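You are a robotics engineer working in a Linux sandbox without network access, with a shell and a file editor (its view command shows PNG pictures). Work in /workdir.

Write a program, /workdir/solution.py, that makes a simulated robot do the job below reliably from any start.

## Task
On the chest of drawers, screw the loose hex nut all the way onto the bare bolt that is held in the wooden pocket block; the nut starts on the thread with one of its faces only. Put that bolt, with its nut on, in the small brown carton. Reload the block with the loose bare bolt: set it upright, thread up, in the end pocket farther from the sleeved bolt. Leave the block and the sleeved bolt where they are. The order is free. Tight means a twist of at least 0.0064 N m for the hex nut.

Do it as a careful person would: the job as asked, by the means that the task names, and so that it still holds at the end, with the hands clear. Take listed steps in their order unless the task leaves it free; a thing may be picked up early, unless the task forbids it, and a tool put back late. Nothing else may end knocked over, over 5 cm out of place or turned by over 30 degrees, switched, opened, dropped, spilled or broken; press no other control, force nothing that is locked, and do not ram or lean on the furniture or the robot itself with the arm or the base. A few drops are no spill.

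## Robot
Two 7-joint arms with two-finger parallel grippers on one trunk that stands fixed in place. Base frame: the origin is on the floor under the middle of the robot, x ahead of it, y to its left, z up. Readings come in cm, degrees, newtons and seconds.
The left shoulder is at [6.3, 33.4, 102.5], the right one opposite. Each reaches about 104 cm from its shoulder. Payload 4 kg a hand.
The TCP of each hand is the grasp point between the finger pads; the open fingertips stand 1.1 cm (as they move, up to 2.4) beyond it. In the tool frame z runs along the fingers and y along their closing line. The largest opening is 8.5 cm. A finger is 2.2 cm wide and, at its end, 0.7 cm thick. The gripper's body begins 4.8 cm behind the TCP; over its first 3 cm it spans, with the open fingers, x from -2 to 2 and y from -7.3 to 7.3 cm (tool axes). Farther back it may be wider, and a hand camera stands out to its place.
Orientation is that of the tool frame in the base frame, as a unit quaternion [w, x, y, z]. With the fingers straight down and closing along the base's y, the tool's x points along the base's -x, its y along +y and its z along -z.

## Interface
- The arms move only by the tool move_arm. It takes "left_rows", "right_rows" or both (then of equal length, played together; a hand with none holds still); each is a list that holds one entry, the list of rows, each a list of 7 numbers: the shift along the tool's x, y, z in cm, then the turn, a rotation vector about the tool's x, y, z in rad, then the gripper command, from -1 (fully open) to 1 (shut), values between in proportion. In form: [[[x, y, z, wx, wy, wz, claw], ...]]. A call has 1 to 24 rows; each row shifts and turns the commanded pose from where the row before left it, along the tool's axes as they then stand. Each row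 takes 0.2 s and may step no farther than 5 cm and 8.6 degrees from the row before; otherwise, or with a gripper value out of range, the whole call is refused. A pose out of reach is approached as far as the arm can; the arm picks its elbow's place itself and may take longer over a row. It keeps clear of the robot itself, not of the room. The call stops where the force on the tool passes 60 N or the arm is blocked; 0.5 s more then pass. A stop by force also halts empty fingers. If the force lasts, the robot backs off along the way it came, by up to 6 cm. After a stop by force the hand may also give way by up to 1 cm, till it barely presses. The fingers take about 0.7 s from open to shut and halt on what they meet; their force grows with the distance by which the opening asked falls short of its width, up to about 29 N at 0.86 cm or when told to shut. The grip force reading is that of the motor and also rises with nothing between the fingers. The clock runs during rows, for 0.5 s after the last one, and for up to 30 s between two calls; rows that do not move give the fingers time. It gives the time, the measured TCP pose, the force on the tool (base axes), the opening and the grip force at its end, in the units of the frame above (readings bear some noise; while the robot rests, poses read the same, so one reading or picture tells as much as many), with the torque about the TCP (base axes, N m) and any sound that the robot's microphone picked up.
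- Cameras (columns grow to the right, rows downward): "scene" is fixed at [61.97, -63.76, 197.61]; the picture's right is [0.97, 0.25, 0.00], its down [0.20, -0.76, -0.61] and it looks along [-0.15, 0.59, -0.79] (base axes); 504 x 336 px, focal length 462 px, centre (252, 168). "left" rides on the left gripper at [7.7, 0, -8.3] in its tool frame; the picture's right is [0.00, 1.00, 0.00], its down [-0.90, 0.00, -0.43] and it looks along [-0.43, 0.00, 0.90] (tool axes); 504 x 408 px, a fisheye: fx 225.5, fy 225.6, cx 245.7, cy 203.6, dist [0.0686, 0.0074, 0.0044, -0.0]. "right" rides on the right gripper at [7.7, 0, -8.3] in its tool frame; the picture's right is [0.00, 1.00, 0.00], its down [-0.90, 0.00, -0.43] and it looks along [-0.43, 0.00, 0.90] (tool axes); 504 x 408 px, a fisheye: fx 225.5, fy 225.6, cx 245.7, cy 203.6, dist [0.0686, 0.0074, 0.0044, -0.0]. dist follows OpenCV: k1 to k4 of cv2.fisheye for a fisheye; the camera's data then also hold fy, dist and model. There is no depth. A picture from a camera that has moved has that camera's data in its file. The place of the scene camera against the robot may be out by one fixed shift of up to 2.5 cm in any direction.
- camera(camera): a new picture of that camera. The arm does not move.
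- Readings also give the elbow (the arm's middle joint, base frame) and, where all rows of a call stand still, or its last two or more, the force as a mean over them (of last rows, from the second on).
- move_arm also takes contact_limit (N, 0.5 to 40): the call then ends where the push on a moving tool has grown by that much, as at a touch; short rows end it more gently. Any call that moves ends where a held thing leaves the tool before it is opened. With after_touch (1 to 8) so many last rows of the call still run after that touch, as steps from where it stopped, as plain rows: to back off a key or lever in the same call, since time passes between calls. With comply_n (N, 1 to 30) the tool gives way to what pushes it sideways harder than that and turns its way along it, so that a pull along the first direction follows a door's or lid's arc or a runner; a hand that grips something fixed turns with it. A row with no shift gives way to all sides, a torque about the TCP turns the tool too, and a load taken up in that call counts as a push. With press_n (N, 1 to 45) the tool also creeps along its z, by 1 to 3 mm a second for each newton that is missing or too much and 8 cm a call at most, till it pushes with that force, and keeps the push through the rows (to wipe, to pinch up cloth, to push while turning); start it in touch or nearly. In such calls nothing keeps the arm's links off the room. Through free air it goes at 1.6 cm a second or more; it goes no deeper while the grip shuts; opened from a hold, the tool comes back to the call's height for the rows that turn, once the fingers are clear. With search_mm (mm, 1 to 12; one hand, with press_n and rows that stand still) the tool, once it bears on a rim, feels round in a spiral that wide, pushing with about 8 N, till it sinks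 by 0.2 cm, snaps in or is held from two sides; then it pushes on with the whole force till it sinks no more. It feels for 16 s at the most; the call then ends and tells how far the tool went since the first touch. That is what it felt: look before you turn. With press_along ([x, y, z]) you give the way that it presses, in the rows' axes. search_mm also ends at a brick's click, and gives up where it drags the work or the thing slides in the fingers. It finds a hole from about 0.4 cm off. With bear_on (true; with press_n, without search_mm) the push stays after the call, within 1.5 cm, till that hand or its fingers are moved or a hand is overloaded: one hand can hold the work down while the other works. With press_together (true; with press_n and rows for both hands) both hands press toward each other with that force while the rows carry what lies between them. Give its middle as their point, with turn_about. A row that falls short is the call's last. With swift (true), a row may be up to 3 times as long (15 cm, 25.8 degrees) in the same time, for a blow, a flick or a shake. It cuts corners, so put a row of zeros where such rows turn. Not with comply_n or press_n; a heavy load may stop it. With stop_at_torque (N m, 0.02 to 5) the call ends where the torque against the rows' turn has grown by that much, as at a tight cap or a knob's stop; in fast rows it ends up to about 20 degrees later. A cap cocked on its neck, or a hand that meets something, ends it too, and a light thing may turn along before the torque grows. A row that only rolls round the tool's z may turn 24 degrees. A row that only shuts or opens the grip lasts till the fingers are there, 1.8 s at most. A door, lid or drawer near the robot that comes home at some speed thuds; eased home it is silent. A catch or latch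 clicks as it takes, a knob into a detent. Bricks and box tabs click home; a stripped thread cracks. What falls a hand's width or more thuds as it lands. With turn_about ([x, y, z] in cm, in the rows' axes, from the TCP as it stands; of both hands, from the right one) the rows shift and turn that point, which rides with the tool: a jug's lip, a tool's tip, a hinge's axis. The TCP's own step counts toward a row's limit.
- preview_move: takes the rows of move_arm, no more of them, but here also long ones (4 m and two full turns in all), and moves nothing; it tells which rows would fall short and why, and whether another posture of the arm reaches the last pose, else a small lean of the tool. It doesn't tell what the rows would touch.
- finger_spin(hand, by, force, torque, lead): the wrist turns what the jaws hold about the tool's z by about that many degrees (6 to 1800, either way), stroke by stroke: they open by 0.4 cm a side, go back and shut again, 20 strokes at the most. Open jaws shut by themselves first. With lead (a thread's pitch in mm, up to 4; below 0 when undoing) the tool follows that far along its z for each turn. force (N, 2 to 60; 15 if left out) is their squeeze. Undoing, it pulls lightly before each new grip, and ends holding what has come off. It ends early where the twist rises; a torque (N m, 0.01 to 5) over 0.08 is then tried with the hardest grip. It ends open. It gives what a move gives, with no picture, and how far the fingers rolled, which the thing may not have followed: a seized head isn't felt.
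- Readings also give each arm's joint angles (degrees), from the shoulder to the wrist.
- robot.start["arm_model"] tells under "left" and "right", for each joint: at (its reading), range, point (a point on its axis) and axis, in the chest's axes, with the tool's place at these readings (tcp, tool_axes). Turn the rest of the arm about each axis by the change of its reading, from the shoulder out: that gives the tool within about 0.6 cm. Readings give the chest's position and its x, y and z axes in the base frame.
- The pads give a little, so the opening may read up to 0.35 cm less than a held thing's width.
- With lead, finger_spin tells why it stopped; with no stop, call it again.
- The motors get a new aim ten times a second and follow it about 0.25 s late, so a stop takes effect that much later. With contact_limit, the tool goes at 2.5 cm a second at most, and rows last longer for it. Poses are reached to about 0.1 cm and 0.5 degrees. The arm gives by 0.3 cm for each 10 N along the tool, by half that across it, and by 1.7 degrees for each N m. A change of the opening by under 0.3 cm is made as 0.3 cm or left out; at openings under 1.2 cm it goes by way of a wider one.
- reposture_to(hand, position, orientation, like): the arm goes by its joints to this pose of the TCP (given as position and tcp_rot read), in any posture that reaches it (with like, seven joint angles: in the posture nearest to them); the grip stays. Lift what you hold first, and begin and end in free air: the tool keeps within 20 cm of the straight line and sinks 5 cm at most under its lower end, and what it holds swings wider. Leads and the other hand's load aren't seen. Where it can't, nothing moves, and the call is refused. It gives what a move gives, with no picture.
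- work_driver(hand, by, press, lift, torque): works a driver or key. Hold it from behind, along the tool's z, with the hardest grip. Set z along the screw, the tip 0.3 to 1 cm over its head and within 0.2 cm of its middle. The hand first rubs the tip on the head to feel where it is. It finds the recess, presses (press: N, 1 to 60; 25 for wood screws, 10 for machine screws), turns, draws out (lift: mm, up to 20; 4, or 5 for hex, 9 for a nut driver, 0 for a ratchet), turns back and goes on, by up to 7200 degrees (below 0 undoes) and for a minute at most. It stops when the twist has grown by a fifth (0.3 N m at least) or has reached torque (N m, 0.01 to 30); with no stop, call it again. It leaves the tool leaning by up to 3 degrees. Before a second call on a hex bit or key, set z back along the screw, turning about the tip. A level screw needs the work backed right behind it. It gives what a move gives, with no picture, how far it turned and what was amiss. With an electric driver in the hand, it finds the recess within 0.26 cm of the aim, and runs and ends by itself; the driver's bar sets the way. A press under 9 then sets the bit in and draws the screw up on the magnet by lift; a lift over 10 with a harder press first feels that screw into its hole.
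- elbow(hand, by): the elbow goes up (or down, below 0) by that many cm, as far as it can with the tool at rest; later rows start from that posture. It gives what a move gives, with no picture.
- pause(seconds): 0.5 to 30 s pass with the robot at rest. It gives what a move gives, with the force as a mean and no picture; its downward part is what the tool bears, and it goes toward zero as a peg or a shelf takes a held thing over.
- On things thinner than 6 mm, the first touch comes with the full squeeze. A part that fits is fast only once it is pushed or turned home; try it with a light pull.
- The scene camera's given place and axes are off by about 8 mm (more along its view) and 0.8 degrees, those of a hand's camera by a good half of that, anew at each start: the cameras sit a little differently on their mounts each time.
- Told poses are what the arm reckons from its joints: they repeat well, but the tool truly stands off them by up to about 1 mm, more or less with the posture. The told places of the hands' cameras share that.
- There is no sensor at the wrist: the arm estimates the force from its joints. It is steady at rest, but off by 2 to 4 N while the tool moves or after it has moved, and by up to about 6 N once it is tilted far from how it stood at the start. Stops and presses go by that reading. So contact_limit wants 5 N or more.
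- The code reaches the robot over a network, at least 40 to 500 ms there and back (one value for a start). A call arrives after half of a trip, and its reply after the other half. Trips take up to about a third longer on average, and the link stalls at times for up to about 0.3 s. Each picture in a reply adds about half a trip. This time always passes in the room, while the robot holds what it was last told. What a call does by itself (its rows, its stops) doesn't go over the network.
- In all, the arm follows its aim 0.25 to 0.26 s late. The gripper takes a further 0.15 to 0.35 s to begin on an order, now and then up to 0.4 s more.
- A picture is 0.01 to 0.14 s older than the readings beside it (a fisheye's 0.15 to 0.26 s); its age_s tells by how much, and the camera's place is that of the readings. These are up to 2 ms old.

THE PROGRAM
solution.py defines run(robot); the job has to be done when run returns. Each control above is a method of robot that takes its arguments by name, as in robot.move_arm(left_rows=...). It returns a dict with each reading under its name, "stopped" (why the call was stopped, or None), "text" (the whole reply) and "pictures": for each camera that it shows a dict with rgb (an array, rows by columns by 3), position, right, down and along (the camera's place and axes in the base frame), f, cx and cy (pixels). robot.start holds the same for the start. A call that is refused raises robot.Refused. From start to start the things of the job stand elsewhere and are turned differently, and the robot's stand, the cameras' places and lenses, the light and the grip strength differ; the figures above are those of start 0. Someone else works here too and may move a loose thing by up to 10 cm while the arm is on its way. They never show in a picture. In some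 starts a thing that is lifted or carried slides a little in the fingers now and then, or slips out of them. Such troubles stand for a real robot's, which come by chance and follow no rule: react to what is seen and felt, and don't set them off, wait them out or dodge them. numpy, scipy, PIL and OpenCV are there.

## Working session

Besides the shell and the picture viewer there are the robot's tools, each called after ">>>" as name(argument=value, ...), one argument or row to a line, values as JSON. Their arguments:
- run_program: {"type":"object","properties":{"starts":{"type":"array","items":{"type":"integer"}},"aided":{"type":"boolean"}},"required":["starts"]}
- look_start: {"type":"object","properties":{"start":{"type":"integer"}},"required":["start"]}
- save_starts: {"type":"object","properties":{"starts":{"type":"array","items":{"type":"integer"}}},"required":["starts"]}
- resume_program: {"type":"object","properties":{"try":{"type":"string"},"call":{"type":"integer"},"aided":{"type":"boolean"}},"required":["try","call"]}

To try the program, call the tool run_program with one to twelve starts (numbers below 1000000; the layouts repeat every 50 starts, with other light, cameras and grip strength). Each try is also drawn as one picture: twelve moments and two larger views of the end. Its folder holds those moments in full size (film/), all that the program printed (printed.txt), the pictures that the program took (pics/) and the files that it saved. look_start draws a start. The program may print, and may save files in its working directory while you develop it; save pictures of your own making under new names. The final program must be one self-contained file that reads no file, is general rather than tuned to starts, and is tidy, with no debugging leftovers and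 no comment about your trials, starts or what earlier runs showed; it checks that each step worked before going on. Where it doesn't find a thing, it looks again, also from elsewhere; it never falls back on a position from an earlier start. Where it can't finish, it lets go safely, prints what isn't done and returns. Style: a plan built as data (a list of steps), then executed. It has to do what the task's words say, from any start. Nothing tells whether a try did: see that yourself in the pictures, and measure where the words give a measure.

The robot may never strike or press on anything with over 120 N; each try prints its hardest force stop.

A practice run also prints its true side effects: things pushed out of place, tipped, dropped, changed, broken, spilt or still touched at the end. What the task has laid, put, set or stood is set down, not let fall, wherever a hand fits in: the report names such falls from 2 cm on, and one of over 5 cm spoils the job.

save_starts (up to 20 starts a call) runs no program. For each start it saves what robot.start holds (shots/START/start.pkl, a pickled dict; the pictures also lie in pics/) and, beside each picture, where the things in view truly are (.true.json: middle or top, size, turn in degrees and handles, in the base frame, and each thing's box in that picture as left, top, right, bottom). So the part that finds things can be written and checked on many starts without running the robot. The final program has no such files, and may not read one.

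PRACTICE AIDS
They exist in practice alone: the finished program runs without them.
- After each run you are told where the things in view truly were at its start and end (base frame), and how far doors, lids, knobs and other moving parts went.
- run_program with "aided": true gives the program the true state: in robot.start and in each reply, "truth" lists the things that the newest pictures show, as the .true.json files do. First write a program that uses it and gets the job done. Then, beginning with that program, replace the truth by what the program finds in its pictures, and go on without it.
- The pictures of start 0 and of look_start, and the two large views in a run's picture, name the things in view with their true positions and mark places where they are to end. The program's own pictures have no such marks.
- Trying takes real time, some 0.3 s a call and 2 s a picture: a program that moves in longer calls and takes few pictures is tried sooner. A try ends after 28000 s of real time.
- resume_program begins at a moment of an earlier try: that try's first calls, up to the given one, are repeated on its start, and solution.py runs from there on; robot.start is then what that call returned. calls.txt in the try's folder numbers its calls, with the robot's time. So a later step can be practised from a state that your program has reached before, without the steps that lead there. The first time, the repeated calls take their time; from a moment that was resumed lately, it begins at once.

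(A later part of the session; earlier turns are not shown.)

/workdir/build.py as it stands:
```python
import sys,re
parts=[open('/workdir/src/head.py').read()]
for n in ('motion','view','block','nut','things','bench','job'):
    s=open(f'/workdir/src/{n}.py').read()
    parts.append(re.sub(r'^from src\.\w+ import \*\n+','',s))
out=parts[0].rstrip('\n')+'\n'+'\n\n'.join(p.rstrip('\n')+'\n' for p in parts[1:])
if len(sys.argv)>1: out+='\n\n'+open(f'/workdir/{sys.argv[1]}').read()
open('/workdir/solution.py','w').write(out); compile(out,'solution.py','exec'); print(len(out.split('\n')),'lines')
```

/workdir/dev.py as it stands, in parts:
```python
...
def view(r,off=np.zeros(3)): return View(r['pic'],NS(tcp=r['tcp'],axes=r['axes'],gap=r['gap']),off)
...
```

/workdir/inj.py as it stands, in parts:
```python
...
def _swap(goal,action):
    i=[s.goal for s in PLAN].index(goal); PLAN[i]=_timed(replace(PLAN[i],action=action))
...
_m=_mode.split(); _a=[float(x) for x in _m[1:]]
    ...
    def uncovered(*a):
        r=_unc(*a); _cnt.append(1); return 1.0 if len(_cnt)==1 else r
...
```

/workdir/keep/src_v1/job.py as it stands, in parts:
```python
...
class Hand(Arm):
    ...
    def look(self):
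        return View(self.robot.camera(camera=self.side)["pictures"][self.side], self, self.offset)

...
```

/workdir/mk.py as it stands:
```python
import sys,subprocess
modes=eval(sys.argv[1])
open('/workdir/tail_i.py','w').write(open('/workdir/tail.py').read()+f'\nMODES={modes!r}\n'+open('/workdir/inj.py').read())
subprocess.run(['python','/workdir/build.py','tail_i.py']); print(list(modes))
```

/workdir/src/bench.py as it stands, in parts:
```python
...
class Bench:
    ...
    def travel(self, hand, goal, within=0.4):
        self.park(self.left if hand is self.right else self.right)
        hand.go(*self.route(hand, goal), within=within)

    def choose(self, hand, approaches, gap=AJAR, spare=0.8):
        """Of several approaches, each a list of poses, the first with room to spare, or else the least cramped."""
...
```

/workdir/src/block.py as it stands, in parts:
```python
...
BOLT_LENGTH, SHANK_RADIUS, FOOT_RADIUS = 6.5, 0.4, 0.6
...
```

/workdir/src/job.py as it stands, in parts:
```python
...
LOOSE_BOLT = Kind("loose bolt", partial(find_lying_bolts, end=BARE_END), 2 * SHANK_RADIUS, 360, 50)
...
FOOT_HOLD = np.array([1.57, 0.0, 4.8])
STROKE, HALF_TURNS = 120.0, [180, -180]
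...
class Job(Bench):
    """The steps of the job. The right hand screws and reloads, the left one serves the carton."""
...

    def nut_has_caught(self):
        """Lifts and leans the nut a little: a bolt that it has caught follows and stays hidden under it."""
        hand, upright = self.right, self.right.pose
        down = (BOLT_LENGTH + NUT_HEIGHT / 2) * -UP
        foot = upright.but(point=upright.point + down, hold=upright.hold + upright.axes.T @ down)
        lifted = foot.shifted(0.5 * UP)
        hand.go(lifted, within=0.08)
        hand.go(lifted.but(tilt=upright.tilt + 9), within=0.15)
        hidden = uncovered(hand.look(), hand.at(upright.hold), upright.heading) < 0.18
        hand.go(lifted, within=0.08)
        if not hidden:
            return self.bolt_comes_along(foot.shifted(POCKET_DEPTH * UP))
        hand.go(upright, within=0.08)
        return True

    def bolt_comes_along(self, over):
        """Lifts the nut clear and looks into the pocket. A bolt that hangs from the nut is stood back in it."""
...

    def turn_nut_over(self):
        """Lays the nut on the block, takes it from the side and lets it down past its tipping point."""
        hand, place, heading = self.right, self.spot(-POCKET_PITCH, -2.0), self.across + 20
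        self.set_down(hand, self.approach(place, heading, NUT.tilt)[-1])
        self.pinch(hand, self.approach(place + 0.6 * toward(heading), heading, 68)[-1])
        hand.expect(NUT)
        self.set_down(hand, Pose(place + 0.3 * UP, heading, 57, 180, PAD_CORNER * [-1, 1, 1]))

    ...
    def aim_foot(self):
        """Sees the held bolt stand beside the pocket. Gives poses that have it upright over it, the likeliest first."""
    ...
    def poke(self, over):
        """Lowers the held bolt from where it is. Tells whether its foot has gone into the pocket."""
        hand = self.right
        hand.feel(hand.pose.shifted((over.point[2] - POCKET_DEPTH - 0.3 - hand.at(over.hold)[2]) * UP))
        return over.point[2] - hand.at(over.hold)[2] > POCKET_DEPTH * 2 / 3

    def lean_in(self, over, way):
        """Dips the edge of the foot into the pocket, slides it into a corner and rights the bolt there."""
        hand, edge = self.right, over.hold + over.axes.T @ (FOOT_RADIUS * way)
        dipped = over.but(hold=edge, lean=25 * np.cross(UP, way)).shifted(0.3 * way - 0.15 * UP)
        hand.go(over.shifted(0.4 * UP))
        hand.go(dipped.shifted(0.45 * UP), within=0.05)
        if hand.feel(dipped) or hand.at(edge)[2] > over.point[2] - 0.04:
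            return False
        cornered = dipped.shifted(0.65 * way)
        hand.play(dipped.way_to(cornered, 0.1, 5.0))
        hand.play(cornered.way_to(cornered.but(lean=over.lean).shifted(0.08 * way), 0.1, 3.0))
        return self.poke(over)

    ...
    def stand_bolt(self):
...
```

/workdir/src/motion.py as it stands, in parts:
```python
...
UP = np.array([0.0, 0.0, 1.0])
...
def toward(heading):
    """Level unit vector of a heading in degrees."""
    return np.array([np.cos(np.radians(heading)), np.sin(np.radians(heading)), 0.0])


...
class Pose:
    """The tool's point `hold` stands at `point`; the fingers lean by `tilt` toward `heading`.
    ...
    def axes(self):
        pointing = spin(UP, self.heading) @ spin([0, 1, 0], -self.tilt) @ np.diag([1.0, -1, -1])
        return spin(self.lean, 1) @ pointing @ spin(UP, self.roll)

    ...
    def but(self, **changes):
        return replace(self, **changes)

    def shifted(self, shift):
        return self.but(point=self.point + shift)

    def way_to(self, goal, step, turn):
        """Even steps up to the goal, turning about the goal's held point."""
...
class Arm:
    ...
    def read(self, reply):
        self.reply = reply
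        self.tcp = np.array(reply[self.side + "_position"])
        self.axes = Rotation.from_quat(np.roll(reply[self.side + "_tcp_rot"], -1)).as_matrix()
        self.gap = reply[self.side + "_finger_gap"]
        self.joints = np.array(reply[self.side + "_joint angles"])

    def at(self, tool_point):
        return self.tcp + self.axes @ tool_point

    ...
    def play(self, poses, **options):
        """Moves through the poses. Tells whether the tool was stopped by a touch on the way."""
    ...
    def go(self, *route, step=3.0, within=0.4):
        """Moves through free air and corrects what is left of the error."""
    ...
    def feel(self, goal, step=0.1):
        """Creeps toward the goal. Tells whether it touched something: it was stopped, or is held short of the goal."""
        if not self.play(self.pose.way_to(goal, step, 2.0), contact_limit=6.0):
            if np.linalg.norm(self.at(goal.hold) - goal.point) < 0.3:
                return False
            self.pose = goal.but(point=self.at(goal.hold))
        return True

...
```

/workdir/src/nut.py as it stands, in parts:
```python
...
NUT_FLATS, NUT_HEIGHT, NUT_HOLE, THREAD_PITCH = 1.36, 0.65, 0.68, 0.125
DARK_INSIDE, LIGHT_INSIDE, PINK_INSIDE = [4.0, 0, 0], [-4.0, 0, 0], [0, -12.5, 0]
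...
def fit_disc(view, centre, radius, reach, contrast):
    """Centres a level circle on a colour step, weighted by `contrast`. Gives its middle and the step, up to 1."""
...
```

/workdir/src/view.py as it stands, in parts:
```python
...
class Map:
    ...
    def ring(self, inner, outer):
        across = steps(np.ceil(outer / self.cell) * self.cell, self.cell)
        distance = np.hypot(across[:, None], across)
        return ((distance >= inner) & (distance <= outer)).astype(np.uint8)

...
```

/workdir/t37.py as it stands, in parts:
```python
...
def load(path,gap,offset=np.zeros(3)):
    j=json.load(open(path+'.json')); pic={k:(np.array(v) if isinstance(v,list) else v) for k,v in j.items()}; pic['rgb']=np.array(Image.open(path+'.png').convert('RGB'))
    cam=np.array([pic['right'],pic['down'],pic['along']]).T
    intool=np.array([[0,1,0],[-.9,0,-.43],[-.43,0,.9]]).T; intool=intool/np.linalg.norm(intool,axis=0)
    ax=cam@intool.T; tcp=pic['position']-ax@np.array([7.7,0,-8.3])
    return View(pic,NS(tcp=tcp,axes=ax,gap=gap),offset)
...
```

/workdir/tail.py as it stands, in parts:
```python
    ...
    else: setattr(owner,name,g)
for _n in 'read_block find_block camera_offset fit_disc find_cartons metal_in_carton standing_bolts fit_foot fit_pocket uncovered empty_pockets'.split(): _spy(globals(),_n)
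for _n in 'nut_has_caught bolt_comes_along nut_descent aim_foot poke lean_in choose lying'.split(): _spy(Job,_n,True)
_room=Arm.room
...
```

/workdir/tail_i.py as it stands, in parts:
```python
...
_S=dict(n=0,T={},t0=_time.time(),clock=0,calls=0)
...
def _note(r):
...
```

>>> run_program(
  starts=[657,659,650,701,709,727,718,731,710],
  aided=true,
)

```text
start 657: the program ran to its end; ended at 592 s after 274 calls; force stops 0; side effects: none; picture: runs/035_start657/film.png
truly, at the start (base frame, cm): cone bolt middle [68.2, -7.4, 99.4], turned 135.0 degrees; small carton middle [70.1, 23.3, 97.5], turned 98.0 degrees; cone bolt middle [62.5, -16.5, 95.5], turned -45.0 degrees; first pocket of the block top [68.2, -7.4, 96.2], turned 135.0 degrees; flat washer middle [57.6, 3.2, 102.1], turned -165.0 degrees; expansion sleeve middle [57.6, 3.2, 99.5], turned -165.0 degrees; pocket block middle [59.4, 1.4, 96.2], turned 135.0 degrees
truly, at the end (base frame, cm): cone bolt middle [70.5, 23.2, 96.0], turned -90.0 degrees; small carton middle [70.1, 23.3, 97.5], turned 98.0 degrees; cone bolt middle [68.6, -7.5, 99.4], turned 90.0 degrees; first pocket of the block top [68.6, -7.6, 96.2], turned 135.0 degrees; flat washer middle [57.9, 3.0, 102.0], turned -165.0 degrees; expansion sleeve middle [57.9, 3.0, 99.5], turned -165.0 degrees; sleeved and washered bolt middle [57.9, 3.0, 99.4], turned -165.0 degrees; hex nut middle [67.5, 22.7, 96.1], turned -81.0 degrees; pocket block middle [59.7, 1.2, 96.2], turned 135.0 degrees
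truly, parts that move: top chest drawer slides from 0 (shut) to 343 (open) mm: 0 at the start, 0 to 0 on the way, 0 at the end; desk fan speed dial turns from 0 (shut) to 120 (open) degrees: 0 at the start, 0 to 0 on the way, 0 at the end; desk fan vanes turns from 0 (shut) to 180 (open) degrees: 0 at the start, 0 to 0 on the way, 0 at the end; second chest drawer slides from 0 (shut) to 343 (open) mm: 0 at the start, 0 to 0 on the way, 0 at the end
MODE full
Could not pick up the loose bolt: the loose bolt is no longer where it was.
Could not stand the loose bolt in the end pocket: the bolt's foot does not go into the pocket.
The job is done.

start 659: the program ran to its end; ended at 577 s after 258 calls; force stops 0; side effects: none; picture: runs/035_start659/film.png
truly, at the start (base frame, cm): cone bolt middle [71.8, -11.0, 99.4], turned 135.0 degrees; small carton middle [67.7, 19.0, 97.5], turned 167.0 degrees; cone bolt middle [66.0, -20.1, 95.5], turned -45.0 degrees; first pocket of the block top [71.8, -11.0, 96.2], turned 135.0 degrees; flat washer middle [61.2, -0.4, 102.1], turned -165.0 degrees; expansion sleeve middle [61.2, -0.4, 99.5], turned -165.0 degrees; pocket block middle [62.9, -2.1, 96.2], turned 135.0 degrees
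truly, at the end (base frame, cm): cone bolt middle [67.9, 18.0, 96.0], turned 81.0 degrees; small carton middle [67.7, 19.0, 97.5], turned 167.0 degrees; cone bolt middle [71.7, -11.0, 99.4], turned 90.0 degrees; first pocket of the block top [71.8, -11.0, 96.2], turned 135.0 degrees; hex nut middle [65.0, 18.6, 96.1], turned -102.0 degrees; flat washer middle [61.2, -0.4, 102.0], turned -165.0 degrees; expansion sleeve middle [61.2, -0.4, 99.5], turned -165.0 degrees; sleeved and washered bolt middle [61.2, -0.4, 99.4], turned -165.0 degrees
truly, parts that move: top chest drawer slides from 0 (shut) to 343 (open) mm: 0 at the start, 0 to 0 on the way, 0 at the end; desk fan speed dial turns from 0 (shut) to 120 (open) degrees: 0 at the start, 0 to 0 on the way, 0 at the end; desk fan vanes turns from 0 (shut) to 180 (open) degrees: 0 at the start, 0 to 0 on the way, 0 at the end; second chest drawer slides from 0 (shut) to 343 (open) mm: 0 at the start, 0 to 0 on the way, 0 at the end
MODE full
Could not stand the loose bolt in the end pocket: the bolt's foot does not go into the pocket.
The job is done.

start 650: the program ran to its end; ended at 480 s after 198 calls; force stops 0; side effects: none; picture: runs/035_start650/film.png
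truly, at the start (base frame, cm): cone bolt middle [61.2, -7.4, 99.4], turned 135.0 degrees; small carton middle [57.0, 19.1, 97.5], turned -84.0 degrees; cone bolt middle [55.4, -16.5, 95.5], turned -45.0 degrees; first pocket of the block top [61.2, -7.4, 96.2], turned 135.0 degrees; flat washer middle [50.6, 3.2, 102.1], turned -165.0 degrees; expansion sleeve middle [50.6, 3.2, 99.5], turned -165.0 degrees; pocket block middle [52.3, 1.4, 96.2], turned 135.0 degrees; hex nut middle [62.9, 5.0, 95.3], turned 45.0 degrees
truly, at the end (base frame, cm): cone bolt middle [57.3, 19.1, 96.0], turned -98.0 degrees; small carton middle [57.0, 19.1, 97.5], turned -84.0 degrees; cone bolt middle [61.1, -7.4, 99.4], turned 90.0 degrees; first pocket of the block top [61.2, -7.4, 96.2], turned 135.0 degrees; hex nut middle [54.3, 18.7, 96.1], turned -83.0 degrees; flat washer middle [50.6, 3.2, 102.0], turned -165.0 degrees; expansion sleeve middle [50.6, 3.2, 99.5], turned -165.0 degrees; sleeved and washered bolt middle [50.6, 3.2, 99.4], turned -165.0 degrees; pocket block middle [52.3, 1.4, 96.2], turned 135.0 degrees
truly, parts that move: desk fan vanes turns from 0 (shut) to 180 (open) degrees: 0 at the start, 0 to 0 on the way, 0 at the end; desk fan speed dial turns from 0 (shut) to 120 (open) degrees: 0 at the start, 0 to 0 on the way, 0 at the end; top chest drawer slides from 0 (shut) to 343 (open) mm: 0 at the start, 0 to 0 on the way, 0 at the end; second chest drawer slides from 0 (shut) to 343 (open) mm: 0 at the start, 0 to 0 on the way, 0 at the end
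MODE fullblind
The job is done.

start 701: the program ran to its end; ended at 243 s after 138 calls; force stops 0; side effects: none; picture: runs/035_start701/film.png
truly, at the start (base frame, cm): cone bolt middle [61.2, -14.5, 99.4], turned 135.0 degrees; small carton middle [51.0, 17.2, 97.5], turned -67.0 degrees; cone bolt middle [55.4, -23.6, 95.5], turned -45.0 degrees; first pocket of the block top [61.2, -14.5, 96.2], turned 135.0 degrees; expansion sleeve middle [50.6, -3.9, 99.5], turned -165.0 degrees; pocket block middle [52.3, -5.6, 96.2], turned 135.0 degrees; hex nut middle [62.9, -2.1, 95.3], turned 45.0 degrees; desk fan plug middle [80.5, 9.8, 109.0], turned -45.0 degrees
truly, at the end (base frame, cm): cone bolt middle [62.9, -2.1, 98.2], turned -121.0 degrees; small carton middle [51.0, 17.2, 97.5], turned -67.0 degrees; cone bolt middle [55.4, -23.6, 95.5], turned -45.0 degrees; first pocket of the block top [61.2, -14.5, 96.2], turned 135.0 degrees; flat washer middle [50.6, -3.9, 102.0], turned -165.0 degrees; expansion sleeve middle [50.6, -3.9, 99.5], turned -165.0 degrees; pocket block middle [52.3, -5.7, 96.2], turned 135.0 degrees; hex nut middle [62.9, -2.1, 101.7], turned 54.0 degrees
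truly, parts that move: desk fan vanes turns from 0 (shut) to 180 (open) degrees: 0 at the start, 0 to 0 on the way, 0 at the end; top chest drawer slides from 0 (shut) to 343 (open) mm: 0 at the start, 0 to 0 on the way, 0 at the end; desk fan speed dial turns from 0 (shut) to 120 (open) degrees: 0 at the start, 0 to 0 on the way, 0 at the end; second chest drawer slides from 0 (shut) to 343 (open) mm: 0 at the start, 0 to 0 on the way, 0 at the end
MODE falsemiss
Could not start the nut on the bare bolt: the bolt does not go back into its pocket.
Could not start the nut on the bare bolt: the bolt's thread does not show.
Could not clear the hands: it found no way there; nothing moved.
Could not start the nut on the bare bolt: the bolt's thread does not show.
Could not clear the hands: it found no way there; nothing moved.
Could not start the nut on the bare bolt: the bolt's thread does not show.
Could not clear the hands: it found no way there; nothing moved.
Could not start the nut on the bare bolt: the bolt's thread does not show.
Could not clear the hands: it found no way there; nothing moved.
Not done: start the nut on the bare bolt; screw the nut home

start 709: the program ran to its end; ended at 196 s after 107 calls; force stops 0; side effects: nut is still touched; picture: runs/035_start709/film.png
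truly, at the start (base frame, cm): cone bolt middle [71.8, -10.9, 99.4], turned 135.0 degrees; small carton middle [67.7, 19.0, 97.5], turned 167.0 degrees; cone bolt middle [66.0, -20.1, 95.5], turned -45.0 degrees; first pocket of the block top [71.8, -10.9, 96.2], turned 135.0 degrees; flat washer middle [61.2, -0.3, 102.1], turned -165.0 degrees; expansion sleeve middle [61.2, -0.3, 99.5], turned -165.0 degrees; pocket block middle [62.9, -2.1, 96.2], turned 135.0 degrees
truly, at the end (base frame, cm): cone bolt middle [34.1, -31.4, 112.8], turned -139.0 degrees; small carton middle [67.7, 19.0, 97.5], turned 167.0 degrees; cone bolt middle [66.0, -20.1, 95.5], turned -45.0 degrees; first pocket of the block top [71.8, -11.0, 96.2], turned 135.0 degrees; hex nut middle [33.7, -31.6, 116.2], turned 31.0 degrees; flat washer middle [61.2, -0.3, 102.0], turned -165.0 degrees; expansion sleeve middle [61.2, -0.3, 99.5], turned -165.0 degrees
truly, parts that move: top chest drawer slides from 0 (shut) to 343 (open) mm: 0 at the start, 0 to 0 on the way, 0 at the end; desk fan speed dial turns from 0 (shut) to 120 (open) degrees: 0 at the start, 0 to 0 on the way, 0 at the end; desk fan vanes turns from 0 (shut) to 180 (open) degrees: 0 at the start, 0 to 0 on the way, 0 at the end; second chest drawer slides from 0 (shut) to 343 (open) mm: 0 at the start, 0 to 0 on the way, 0 at the end
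MODE falsemiss
Could not start the nut on the bare bolt: the right arm does not reach there.
Could not start the nut on the bare bolt: the bolt's thread does not show.
Could not clear the hands: it found no way there; nothing moved.
Could not start the nut on the bare bolt: the bolt's thread does not show.
Could not start the nut on the bare bolt: the bolt's thread does not show.
Could not clear the hands: it found no way there; nothing moved.
Could not start the nut on the bare bolt: the bolt's thread does not show.
Could not put back what is held: the right arm does not reach there.
Not done: start the nut on the bare bolt; screw the nut home

start 727: the program ran to its end; ended at 122 s after 60 calls; force stops 0; side effects: none; picture: runs/035_start727/film.png
truly, at the start (base frame, cm): cone bolt middle [57.6, -11.0, 99.4], turned 135.0 degrees; small carton middle [55.5, 11.8, 97.5], turned -157.0 degrees; cone bolt middle [51.9, -20.1, 95.5], turned -45.0 degrees; first pocket of the block top [57.6, -11.0, 96.2], turned 135.0 degrees; flat washer middle [47.0, -0.4, 102.1], turned -165.0 degrees; expansion sleeve middle [47.0, -0.4, 99.5], turned -165.0 degrees; pocket block middle [48.8, -2.1, 96.2], turned 135.0 degrees; hex nut middle [59.4, 1.4, 95.3], turned 45.0 degrees; desk fan plug middle [76.9, 13.3, 109.0], turned -45.0 degrees
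truly, at the end (base frame, cm): cone bolt middle [57.7, -11.0, 99.4], turned 148.0 degrees; small carton middle [55.5, 11.8, 97.5], turned -157.0 degrees; cone bolt middle [51.9, -20.1, 95.5], turned -45.0 degrees; first pocket of the block top [57.6, -11.0, 96.2], turned 135.0 degrees; flat washer middle [47.0, -0.4, 102.0], turned -165.0 degrees; expansion sleeve middle [47.0, -0.4, 99.5], turned -165.0 degrees; hex nut middle [57.7, -11.0, 102.8], turned 72.0 degrees; pocket block middle [48.8, -2.1, 96.2], turned 135.0 degrees; desk fan plug middle [76.9, 13.3, 109.0], turned -45.0 degrees
truly, parts that move: desk fan vanes turns from 0 (shut) to 180 (open) degrees: 0 at the start, 0 to 0 on the way, 0 at the end; desk fan speed dial turns from 0 (shut) to 120 (open) degrees: 0 at the start, 0 to 0 on the way, 0 at the end; top chest drawer slides from 0 (shut) to 343 (open) mm: 0 at the start, 0 to 0 on the way, 0 at the end; second chest drawer slides from 0 (shut) to 343 (open) mm: 0 at the start, 0 to 0 on the way, 0 at the end
MODE falsemiss
The job is done.

start 718: the program ran to its end; ended at 134 s after 61 calls; force stops 0; side effects: none; picture: runs/035_start718/film.png
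truly, at the start (base frame, cm): cone bolt middle [64.7, -18.0, 99.4], turned 135.0 degrees; small carton middle [68.0, 11.3, 97.5], turned -2.0 degrees; cone bolt middle [59.0, -27.2, 95.5], turned -45.0 degrees; first pocket of the block top [64.7, -18.0, 96.2], turned 135.0 degrees; flat washer middle [54.1, -7.4, 102.1], turned -165.0 degrees; expansion sleeve middle [54.1, -7.4, 99.5], turned -165.0 degrees; pocket block middle [55.9, -9.2, 96.2], turned 135.0 degrees; hex nut middle [66.5, -5.6, 95.3], turned 45.0 degrees; desk fan plug middle [84.0, 6.2, 109.0], turned -45.0 degrees
truly, at the end (base frame, cm): cone bolt middle [64.7, -18.0, 99.4], turned 136.0 degrees; small carton middle [68.0, 11.3, 97.5], turned -2.0 degrees; cone bolt middle [59.0, -27.2, 95.5], turned -45.0 degrees; first pocket of the block top [64.7, -18.0, 96.2], turned 135.0 degrees; flat washer middle [54.1, -7.4, 102.0], turned -165.0 degrees; expansion sleeve middle [54.1, -7.4, 99.5], turned -165.0 degrees; hex nut middle [64.7, -18.0, 102.8], turned 63.0 degrees; pocket block middle [55.8, -9.2, 96.2], turned 135.0 degrees
truly, parts that move: top chest drawer slides from 0 (shut) to 343 (open) mm: 0 at the start, 0 to 0 on the way, 0 at the end; desk fan speed dial turns from 0 (shut) to 120 (open) degrees: 0 at the start, 0 to 0 on the way, 0 at the end; desk fan vanes turns from 0 (shut) to 180 (open) degrees: 0 at the start, 0 to 0 on the way, 0 at the end
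MODE falsemiss
The job is done.

start 731: the program ran to its end; ended at 363 s after 185 calls; force stops 0; side effects: none; picture: runs/035_start731/film.png
truly, at the start (base frame, cm): cone bolt middle [68.2, -7.4, 99.4], turned 135.0 degrees; small carton middle [57.8, 21.6, 97.5], turned -93.0 degrees; cone bolt middle [62.5, -16.5, 95.5], turned -45.0 degrees; first pocket of the block top [68.2, -7.4, 96.2], turned 135.0 degrees; flat washer middle [57.6, 3.2, 102.1], turned -165.0 degrees; expansion sleeve middle [57.6, 3.2, 99.5], turned -165.0 degrees; pocket block middle [59.4, 1.4, 96.2], turned 135.0 degrees; hex nut middle [70.0, 5.0, 95.3], turned 45.0 degrees
truly, at the end (base frame, cm): cone bolt middle [68.3, -7.4, 99.4], turned 120.0 degrees; small carton middle [57.8, 21.6, 97.5], turned -93.0 degrees; cone bolt middle [62.5, -16.5, 95.5], turned -45.0 degrees; first pocket of the block top [68.2, -7.4, 96.2], turned 135.0 degrees; flat washer middle [57.6, 3.2, 102.0], turned -165.0 degrees; expansion sleeve middle [57.6, 3.2, 99.5], turned -165.0 degrees; pocket block middle [59.4, 1.4, 96.2], turned 135.0 degrees
truly, parts that move: top chest drawer slides from 0 (shut) to 343 (open) mm: 0 at the start, 0 to 0 on the way, 0 at the end; desk fan speed dial turns from 0 (shut) to 120 (open) degrees: 0 at the start, 0 to 0 on the way, 0 at the end; desk fan vanes turns from 0 (shut) to 180 (open) degrees: 0 at the start, 0 to 0 on the way, 0 at the end; second chest drawer slides from 0 (shut) to 343 (open) mm: 0 at the start, 0 to 0 on the way, 0 at the end
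MODE flip
Could not start the nut on the bare bolt: the nut is not in the right hand.
Could not start the nut on the bare bolt: the nut does not catch with that face, and has been turned over.
The job is done.

start 710: the program ran to its end; ended at 372 s after 188 calls; force stops 0; side effects: none; picture: runs/035_start710/film.png
truly, at the start (base frame, cm): cone bolt middle [57.6, -11.0, 99.4], turned 135.0 degrees; small carton middle [53.7, 19.0, 97.5], turned 13.0 degrees; cone bolt middle [51.9, -20.1, 95.5], turned -45.0 degrees; first pocket of the block top [57.6, -11.0, 96.2], turned 135.0 degrees; flat washer middle [47.0, -0.4, 102.1], turned -165.0 degrees; expansion sleeve middle [47.0, -0.4, 99.5], turned -165.0 degrees; pocket block middle [48.8, -2.1, 96.2], turned 135.0 degrees; hex nut middle [59.4, 1.4, 95.3], turned 45.0 degrees; desk fan plug middle [76.9, 13.3, 109.0], turned -45.0 degrees
truly, at the end (base frame, cm): cone bolt middle [57.6, -11.0, 99.4], turned 129.0 degrees; small carton middle [53.7, 19.0, 97.5], turned 13.0 degrees; cone bolt middle [51.9, -20.1, 95.5], turned -45.0 degrees; first pocket of the block top [57.5, -11.0, 96.2], turned 135.0 degrees; flat washer middle [47.0, -0.4, 102.0], turned -165.0 degrees; expansion sleeve middle [47.0, -0.4, 99.5], turned -165.0 degrees; hex nut middle [57.6, -11.0, 102.8], turned 73.0 degrees; sleeved and washered bolt middle [47.0, -0.4, 99.4], turned -165.0 degrees; pocket block middle [48.7, -2.2, 96.2], turned 135.0 degrees; desk fan plug middle [76.9, 13.3, 109.0], turned -45.0 degrees
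truly, parts that move: desk fan vanes turns from 0 (shut) to 180 (open) degrees: 0 at the start, 0 to 0 on the way, 0 at the end; desk fan speed dial turns from 0 (shut) to 120 (open) degrees: 0 at the start, 0 to 0 on the way, 0 at the end; top chest drawer slides from 0 (shut) to 343 (open) mm: 0 at the start, 0 to 0 on the way, 0 at the end; second chest drawer slides from 0 (shut) to 343 (open) mm: 0 at the start, 0 to 0 on the way, 0 at the end
MODE flip
Could not start the nut on the bare bolt: the nut is not in the right hand.
Could not start the nut on the bare bolt: the nut does not catch with that face, and has been turned over.
The job is done.
```

```bash
cd /workdir && for s in 701 709; do echo "#### $s"; grep -A34 -m1 "== start the nut" runs/035_start$s/log.txt | cut -c1-170; done
```

```text
#### 701
== start the nut on the bare bolt t=41.2 real=43 calls=17
   * hex nut -> [60.4, -16.9, 103.5] 68.0 0
  look 7 start_nut-aim_nut tcp=[ 60.17 -17.42 105.84] gap=1.4 q=[-17, 29, -30, 78, -13, 62, 66]
    fit_disc ([ 60.41 -16.93 103.49] 0.89)
    fit_disc ([ 61.19 -14.6  102.3 ] 0.82)
    feel True at=[ 61.19 -14.63 102.94] goal=[ 61.19 -14.6  102.02] F=[-0.3, 1.5, 3.2] gap=1.36
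   * B -> [60.8, -14.2, 100.1] 136.0 8
   * hex nut -> [60.5, -13.8, 103.5] -51.0 8
  look 8 start_nut-nut_has_caught tcp=[ 59.93 -13.04 105.69] gap=1.36 q=[52, 35, 23, 69, 27, 75, -91]
   * B -> [59.6, -12.6, 101.3] 136.0 1
   * hex nut -> [59.7, -12.7, 104.8] -51.0 1
  look 9 start_nut-nut_has_caught tcp=[ 59.33 -12.22 107.12] gap=1.36 q=[47, 34, 20, 64, 19, 80, -85]
    empty_pockets [1.87 0.   0.   0.   0.   0.  ]
    feel True at=[ 61.13 -14.58  97.22] goal=[ 61.19 -14.6   95.81] F=[-2.0, -2.0, 2.9] gap=1.36
    poke False
    ! ['lean_in'] ['right hand out of reach, approached as far as the arm can: row 4 (row 4: joint 6 at its end (1 is at the shoulder); short by 0.8 cm and 5.0 degrees)']
    ! ['lean_in'] ['right hand out of reach, approached as far as the arm can: row 1 (row 1: joint 6 at its end (1 is at the shoulder); short by 0.9 cm and 5.0 degrees)']
    feel True at=[ 61.55 -14.64  97.57] goal=[ 61.49 -14.6   97.16] F=[-0.7, 0.2, 2.7] gap=1.36
    lean_in False
    feel False at=[ 61.22 -14.24  97.15] goal=[ 61.19 -14.3   97.16] F=[-1.9, -2.0, 1.0] gap=1.36
    feel True at=[ 61.2  -13.58  97.28] goal=[ 61.19 -13.57  95.73] F=[-2.2, 0.2, 1.2] gap=1.4
    poke False
    lean_in False
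    ! ['lean_in'] ['right hand out of reach, approached as far as the arm can: row 4 (row 4: joint 6 at its end (1 is at the shoulder); short by 0.9 cm and 6.0 degrees)']
    ! ['lean_in'] ['right hand out of reach, approached as far as the arm can: row 1 (row 1: joint 6 at its end (1 is at the shoulder); short by 0.8 cm and 6.0 degrees)']
    ! ['lean_in'] ['right hand out of reach, approached as far as the arm can: row 1 (row 1: joint 6 at its end (1 is at the shoulder); short by 0.9 cm and 5.0 degrees)']
    ! ['lean_in'] ['right hand out of reach, approached as far as the arm can: row 1 (row 1: joint 6 at its end (1 is at the shoulder); short by 0.9 cm and 5.0 degrees)']
    ! ['lean_in'] ['right hand out of reach, approached as far as the arm can: row 1 (row 1: joint 6 at its end (1 is at the shoulder); short by 1.0 cm and 5.0 degrees)']
    feel True at=[ 61.64 -14.6   97.45] goal=[ 61.7  -14.39  97.16] F=[1.4, 0.4, 0.3] gap=1.4
    lean_in False
    feel False at=[ 60.98 -14.53  97.15] goal=[ 60.98 -14.51  97.16] F=[-0.1, -4.5, -0.9] gap=1.4
    feel True at=[ 61.   -13.71  97.25] goal=[ 60.98 -13.78  95.72] F=[0.4, -0.5, 1.8] gap=1.4
    poke False
    lean_in False
Could not start the nut on the bare bolt: the bolt does not go back into its pocket.
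#### 709
== start the nut on the bare bolt t=48.6 real=51 calls=21
   * hex nut -> [70.9, -13.2, 103.5] 69.0 0
  look 8 start_nut-aim_nut tcp=[ 70.7  -13.75 105.81] gap=1.35 q=[-8, 45, -31, 50, -4, 72, 57]
    fit_disc ([ 70.86 -13.22 103.46] 0.90)
    fit_disc ([ 71.78 -11.03 102.27] 0.84)
    feel True at=[ 71.76 -11.01 102.93] goal=[ 71.78 -11.03 101.99] F=[2.0, -0.8, 1.4] gap=1.35
   * B -> [71.4, -10.6, 100.0] 139.0 9
   * hex nut -> [71.0, -10.2, 103.4] -50.0 9
  look 9 start_nut-nut_has_caught tcp=[ 70.5   -9.57 105.62] gap=1.35 q=[44, 53, 27, 36, 16, 86, -79]
   * B -> [70.2, -9.0, 101.3] 139.0 1
   * hex nut -> [70.2, -9.0, 104.8] -50.0 1
  look 10 start_nut-nut_has_caught tcp=[ 69.9   -8.69 107.1 ] gap=1.35 q=[38, 55, 23, 23, 10, 97, -74]
    empty_pockets [0. 0. 0. 0. 0. 0.]
    bolt_comes_along False
    nut_has_caught False
   * B -> [70.9, -13.2, 100.6] -101.0 1
   * hex nut -> [70.9, -13.2, 104.1] 70.0 1
  look 11 start_nut-aim_nut tcp=[ 70.73 -13.7  106.13] gap=1.35 q=[-6, 44, -27, 50, -7, 72, 59]
    fit_disc ([ 70.21 -13.93 103.78] 0.60)
    fit_disc ([ 71.81  -9.84 102.27] 0.12)
Could not start the nut on the bare bolt: the right arm does not reach there.
== start the nut on the bare bolt t=95.7 real=133 calls=43
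  look 12 start_nut-aim_nut tcp=[ 70.74 -13.67 106.1 ] gap=1.35 q=[23, 46, 49, 52, -63, 89, 81]
    fit_disc ([ 70.18 -13.91 103.75] 0.61)
    fit_disc ([ 71.99 -10.07 102.27] 0.11)
   * B -> [59.2, -3.0, 103.4] -139.0 0
   * hex nut -> [59.3, -3.0, 106.9] 31.0 0
  look 13 start_nut-aim_nut tcp=[ 58.87  -3.28 108.92] gap=1.35 q=[72, 33, 74, 83, -48, 62, 36]
    find_block [ 63.01  -2.05  97.46 135.11]
Could not start the nut on the bare bolt: the bolt's thread does not show.
Could not clear the hands: it found no way there; nothing moved.
== start the nut on the bare bolt t=115.1 real=169 calls=52
   * L -> [71.0, -13.2, 100.6] -100.0 1
   * L -> [66.0, -20.1, 95.5] -45.0 92
   * hex nut -> [71.0, -13.2, 104.1] 70.0 1
```

```bash
cd /workdir && for s in 657 659; do echo "#### $s"; sed -n '/== measure the empty/,/Could not stand/p' runs/035_start$s/log.txt | grep -v "room\|choose" | cut -c1-190; done
```

```text
#### 657
== measure the empty end pocket t=345.8 real=464 calls=146
  look 14 measure_pocket tcp=[ 66.17  -9.29 103.24] gap=2.59 q=[34, 31, 32, 78, -41, 55, 54]
    fit_pocket ([68.19 -7.49 97.41] 0.74)
== pick up the loose bolt t=357.0 real=476 calls=151
  look 15 pick_loose_bolt-pick tcp=[ 66.18  -9.29 103.25] gap=2.59 q=[34, 31, 32, 78, -41, 55, 54]
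    lying ()
  look 16 pick_loose_bolt-pick tcp=[ 55.47  -0.23 109.  ] gap=2.59 q=[63, 21, 43, 85, -24, 51, 19]
    lying ([ 62.   -16.24  95.51  31.56])
  look 17 pick_loose_bolt-pick tcp=[ 53.38 -17.76 108.95] gap=2.59 q=[64, 7, 53, 102, -12, 45, 13]
    lying ([ 47.83  -6.67  95.51 114.38] [ 47.83  -6.66  95.51 114.38] [ 44.26  -2.5   95.51 -33.75] [ 60.03 -19.42  95.51 -21.88] [ 62.18 -20.32  95.51 -48.44] [ 59.38 -18.78  95.51 111.25]
  look 18 pick_loose_bolt-pick tcp=[ 56.9  -18.17 100.63] gap=2.59 q=[90, 38, 77, 114, -3, 18, -48]
    lying ([ 62.42 -16.54  95.51  43.44])
Could not pick up the loose bolt: the loose bolt is no longer where it was.
== pick up the loose bolt t=381.3 real=502 calls=158
  look 19 pick_loose_bolt-pick tcp=[ 33.02 -31.99 117.98] gap=2.59 q=[28, -36, 26, 114, -3, 63, 29]
    lying ([ 62.29 -16.5   95.51  44.38] [ 33.64  -6.23  95.51 -57.5 ])
  look 20 pick_loose_bolt-pick tcp=[ 53.46 -17.69 109.14] gap=2.59 q=[29, 5, 13, 100, -3, 44, 4]
    lying ([ 62.43 -16.56  95.51  45.  ])
  look 21 pick_loose_bolt-pick tcp=[ 60.   -19.03 100.6 ] gap=2.59 q=[-20, 22, -20, 113, -71, 29, 108]
    lying ([ 62.48 -16.55  95.51  44.38] [ 62.48 -16.55  95.51  44.38])
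    feel True at=[ 62.3  -16.74  94.99] goal=[ 62.27 -16.76  94.11] F=[1.7, 2.3, -0.1] gap=2.59
== stand the loose bolt in the end pocket t=401.2 real=526 calls=167
    feel True at=[69.33 -8.57 97.38] goal=[69.31 -8.63 96.21] F=[2.1, 0.7, -1.3] gap=0.77
   * L -> [69.3, -8.6, 100.7] 90.0 0
  look 22 stand_bolt-aim_foot tcp=[ 67.87 -10.02 101.99] gap=0.77 q=[23, 29, 20, 90, -58, 40, -105]
    fit_pocket ([68.09 -7.39 97.41] 0.52)
    fit_foot [69.16 -8.51 97.41]
    aim_foot (P[68.19 -7.49 97.41] h45 t42 r180 hold[1.57 0.02 4.76])
    feel True at=[68.18 -7.47 97.39] goal=[68.19 -7.49 95.91] F=[2.8, -1.0, 0.0] gap=0.77
    poke False
    feel False at=[68.49 -7.48 97.19] goal=[68.49 -7.49 97.26] F=[0.8, 2.1, -2.3] gap=0.77
    feel True at=[69.2  -7.44 97.38] goal=[69.22 -7.49 95.76] F=[0.2, 0.7, 0.7] gap=0.77
    poke False
    lean_in False
    feel False at=[68.23 -7.17 97.21] goal=[68.19 -7.19 97.26] F=[0.6, 0.3, -1.6] gap=0.77
    feel True at=[68.25 -6.44 97.35] goal=[68.2  -6.46 95.8 ] F=[1.6, -1.9, 0.1] gap=0.77
    poke False
    lean_in False
    feel False at=[68.69 -7.26 97.24] goal=[68.71 -7.28 97.26] F=[3.0, 0.1, -1.2] gap=0.77
    feel True at=[69.45 -7.35 97.37] goal=[69.44 -7.28 95.81] F=[2.1, 0.5, -2.2] gap=0.77
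    poke False
    lean_in False
    feel False at=[67.94 -7.4  97.18] goal=[67.98 -7.4  97.26] F=[0.7, 2.1, -1.2] gap=0.77
    feel True at=[68.07 -6.76 97.31] goal=[67.99 -6.67 95.82] F=[1.7, 0.8, -0.3] gap=0.77
    poke False
    lean_in False
    feel False at=[ 62.25 -16.75  95.04] goal=[ 62.27 -16.76  94.75] F=[3.0, 2.7, 3.6] gap=0.77
Could not stand the loose bolt in the end pocket: the bolt's foot does not go into the pocket.
#### 659
== measure the empty end pocket t=362.9 real=487 calls=147
  look 14 measure_pocket tcp=[ 69.98 -12.66 103.35] gap=2.6 q=[30, 36, 38, 71, -48, 62, 60]
    fit_pocket ([ 71.76 -10.91  97.48] 0.69)
== pick up the loose bolt t=375.0 real=499 calls=152
  look 15 pick_loose_bolt-pick tcp=[ 69.98 -12.66 103.35] gap=2.6 q=[30, 36, 38, 71, -48, 62, 60]
    lying ()
  look 16 pick_loose_bolt-pick tcp=[ 58.84  -3.2  109.15] gap=2.6 q=[63, 25, 53, 82, -32, 54, 24]
    lying ([ 65.86 -19.64  95.58  30.31])
  look 17 pick_loose_bolt-pick tcp=[ 56.89 -20.51 109.05] gap=2.6 q=[64, 14, 63, 97, -23, 48, 21]
    lying ([ 66.16 -19.93  95.58  46.25])
  look 18 pick_loose_bolt-pick tcp=[ 63.85 -22.33 100.65] gap=2.6 q=[5, 26, 20, 105, -78, 50, 112]
    lying ([ 66.02 -20.08  95.58  44.38] [ 64.38 -20.76  95.58  23.75])
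    feel True at=[ 65.85 -20.3   95.03] goal=[ 65.81 -20.29  94.18] F=[-1.6, -1.8, -0.5] gap=2.6
== stand the loose bolt in the end pocket t=399.1 real=526 calls=162
    feel True at=[ 72.85 -12.01  97.55] goal=[ 72.89 -12.04  96.28] F=[-1.0, -1.8, 1.9] gap=0.75
   * L -> [72.9, -12.0, 100.7] 91.0 4
  look 19 stand_bolt-aim_foot tcp=[ 71.43 -13.48 102.17] gap=0.75 q=[30, 36, 42, 83, -70, 56, -98]
    fit_pocket ([ 71.49 -11.27  97.48] 0.47)
    fit_foot [ 72.52 -12.32  97.48]
    aim_foot (P[ 71.76 -10.91  97.48] h45 t42 r180 hold[1.62 0.08 4.85])
    feel True at=[ 71.78 -10.95  97.4 ] goal=[ 71.76 -10.91  95.97] F=[-1.6, -1.9, 0.6] gap=0.75
    poke False
    feel False at=[ 72.07 -10.84  97.51] goal=[ 72.06 -10.91  97.33] F=[-0.4, 0.1, 3.3] gap=0.75
    lean_in False
    feel False at=[ 71.78 -10.63  97.31] goal=[ 71.76 -10.61  97.33] F=[-1.4, -1.7, -0.6] gap=0.75
    feel True at=[71.75 -9.91 97.45] goal=[71.77 -9.88 95.84] F=[-2.3, -2.5, 0.6] gap=0.75
    poke False
    lean_in False
    feel False at=[ 72.27 -10.68  97.31] goal=[ 72.28 -10.7   97.33] F=[-0.3, -0.9, 1.6] gap=0.75
    feel True at=[ 73.05 -10.64  97.37] goal=[ 73.01 -10.7   95.89] F=[-2.1, -0.7, 2.2] gap=0.75
    poke False
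    lean_in False
    feel False at=[ 71.58 -10.79  97.38] goal=[ 71.55 -10.82  97.33] F=[-0.9, -2.6, -1.0] gap=0.75
    feel True at=[ 71.68 -10.01  97.33] goal=[ 71.55 -10.09  95.98] F=[-2.8, -1.6, 2.1] gap=0.75
    poke False
    lean_in False
    feel True at=[ 65.81 -20.35  95.2 ] goal=[ 65.81 -20.29  94.79] F=[-1.2, -3.4, 1.9] gap=0.75
Could not stand the loose bolt in the end pocket: the bolt's foot does not go into the pocket.
```

```bash
cd /workdir && python - <<'E'
p='src/job.py'; s=open(p).read()
old=s[s.index('    def nut_has_caught(self):'):s.index('    def turn_nut_over(self):')]
new='''    def nut_has_caught(self):
        """Lifts and leans the nut: a bolt that it has caught follows, any other stays and comes into view."""
        hand, upright = self.right, self.right.pose
        down = (BOLT_LENGTH + NUT_HEIGHT / 2) * -UP
        lifted = upright.but(point=upright.point + down + 0.5 * UP, hold=upright.hold + upright.axes.T @ down)
        hand.go(lifted, within=0.08)
        hand.go(lifted.but(tilt=upright.tilt + 9), within=0.15)
        caught = uncovered(hand.look(), hand.at(upright.hold), upright.heading) < 0.18
        if not caught:
            hand.go(lifted.but(tilt=upright.tilt + 16).shifted(0.2 * UP), within=0.15)
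            caught = fit_disc(hand.look(), self.thread_top - 0.4 * UP, SHANK_RADIUS, 0.4, PINK_INSIDE)[1] < 0.4
        hand.go(lifted, within=0.08)
        hand.go(upright if caught else upright.shifted(1.5 * UP), within=0.08)
        return caught

'''
s=s.replace(old,new)
s=s.replace("cornered = dipped.shifted(0.65 * way)","cornered = dipped.shifted(0.65 * way - 0.2 * UP)")
open(p,'w').write(s)
p='tail.py'; s=open(p).read()
s=s.replace("nut_has_caught bolt_comes_along","nut_has_caught").replace(" empty_pockets'","'")
open(p,'w').write(s)
E
tail -30 tail_r.py; echo; grep -h "== stand\|== check\|lean_in\|poke" runs/029_*/log.txt runs/027_*/log.txt | awk '/== stand/{printf "\n"} /poke|lean_in/{printf "%s:%s ",$1,substr($2,1,1)}' | sort | uniq -c; grep -n "== stand" runs/035_start65[79]/log.txt; grep -n "39[0-9]\.\|40[0-9]\." runs/035_start657/calls.txt | tr '\n' ';'
```

```text
np.set_printoptions(precision=2,suppress=True,linewidth=220)
import pickle
def run(robot):
    h=Hand(robot,'left'); h.opening=0
    low=Pose(np.array([70.09,23.36,96.83]),8,25,180,SHANK_HOLD); h.pose=low.shifted(11*UP)
    def see(tag):
        r=robot.camera(camera='left'); T={t['name']:t for t in r['truth']}
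        print(tag,h.at(SHANK_HOLD),h.force,h.gap,[(n,T[n]['centre'],T[n]['yaw']) for n in ('small carton','hex nut') if n in T])
        cv2.imwrite(f'd_{tag}.png',r['pictures']['left']['rgb'][:,:,::-1])
    see('high'); h.go(low.shifted(5.5*UP)); see('above')
    for z in (2,1,.5,0): h.feel(low.shifted(z*UP),step=.25); see(f'z{z}')
    h.grip(1.8); see('open'); h.go(low.shifted(11*UP)); see('up')

      1 
      1 poke:F poke:F lean_in:F poke:F lean_in:F poke:F lean_in:F poke:F lean_in:F poke:F poke:T lean_in:T 
      1 poke:F poke:F lean_in:F poke:F lean_in:F poke:T lean_in:T 
      2 poke:F poke:F lean_in:F poke:T lean_in:T 
      8 poke:F poke:T lean_in:T 
     11 poke:T 
runs/035_start657/log.txt:107:== stand the loose bolt in the end pocket t=401.2 real=526 calls=167
runs/035_start657/log.txt:150:== stand the loose bolt in the end pocket t=532.2 real=726 calls=224
runs/035_start659/log.txt:96:== stand the loose bolt in the end pocket t=399.1 real=526 calls=162
runs/035_start659/log.txt:139:== stand the loose bolt in the end pocket t=528.6 real=721 calls=216
182:182 392.6 s move_arm;183:183 396.1 s move_arm;184:184 397.0 s move_arm;185:185 398.4 s move_arm;186:186 399.5 s move_arm;187:187 401.2 s move_arm;188:188 406.3 s move_arm;
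```

```bash
cd /workdir && cat >> inj.py <<'E'
if _m[0]=='leantest':
    def _lean(self, over, way, sink):
        hand, edge = self.right, over.hold + over.axes.T @ (FOOT_RADIUS * way)
        dipped = over.but(hold=edge, lean=25 * np.cross(UP, way)).shifted(0.3 * way - 0.15 * UP)
        hand.go(over.shifted(0.4 * UP))
        hand.go(dipped.shifted(0.45 * UP), within=0.05)
        if hand.feel(dipped) or hand.at(edge)[2] > over.point[2] - 0.04:
            return 'rim'
        cornered = dipped.shifted(0.65 * way - sink * UP)
        hand.play(dipped.way_to(cornered, 0.1, 5.0))
        hand.play(cornered.way_to(cornered.but(lean=over.lean).shifted(0.08 * way), 0.1, 3.0))
        return 'in' if self.poke(over) else 'out'
    def _pocket(job):
        r=job.right.robot.camera(camera='right'); _note(r)
        return np.r_[[t for t in r['truth'] if 'first pocket' in t['name']][0]['top'][:2],0]
    def _test(self):
        hand=self.right; first=None; measured=self.end_pocket; above=None
        for i,err in enumerate([0*UP,*ring(0.15,4)]):
            for sink in np.roll([0,.2,.32],i):
                beside = Pose(self.end_pocket - 1.6 * toward(self.block[3]), self.across, 92 - LOOSE_BOLT.tilt, hold=FOOT_HOLD)
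                if above is None:
                    above, = self.choose(hand, [[beside.but(roll=roll).shifted(2 * UP)] for roll in HALF_TURNS], LOOSE_BOLT.width)
                    self.travel(hand, above, within=0.1); first=_pocket(self)
                self.end_pocket=measured+_pocket(self)-first
                above=above.but(point=self.end_pocket - 1.6 * toward(self.block[3])+UP); hand.go(above,within=.1)
                hand.feel(above.shifted(-2.2*UP)); over=self.aim_foot()[0]; hand.go(hand.pose.shifted(.4*UP))
                res=_lean(self,over.shifted(err),toward(self.across+(45 if i%2 else -45)),sink)
                print('TRIAL',i,sink,res,'tilt',_S['T']['L']['tilt'],'shift',self.end_pocket-measured,'gap',hand.gap); hand.go(hand.pose.shifted(2.2*UP),step=.5)
        Job.stand_bolt(self)
    _swap('stand the loose bolt in the end pocket',_test)
E
python - <<'E'
import json,glob
t=json.load(open(sorted(glob.glob('/workdir/shots/7/*.true.json')+glob.glob('/workdir/shots/7/pics/*.true.json'))[0]))
print([x for x in (t if isinstance(t,list) else t.get('things',t)) if 'first pocket' in str(x)][:1])
E
python mk.py "{657:'leantest',659:'leantest',727:'leantest',718:'leantest',701:'falsemiss',709:'falsemiss',731:'flip'}"
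```

```text
[{'name': 'first pocket of the block', 'top': [68.2, -7.4, 96.2], 'size': [1.3, 1.3], 'yaw': 135.0}]
1485 lines
[657, 659, 727, 718, 701, 709, 731]
```

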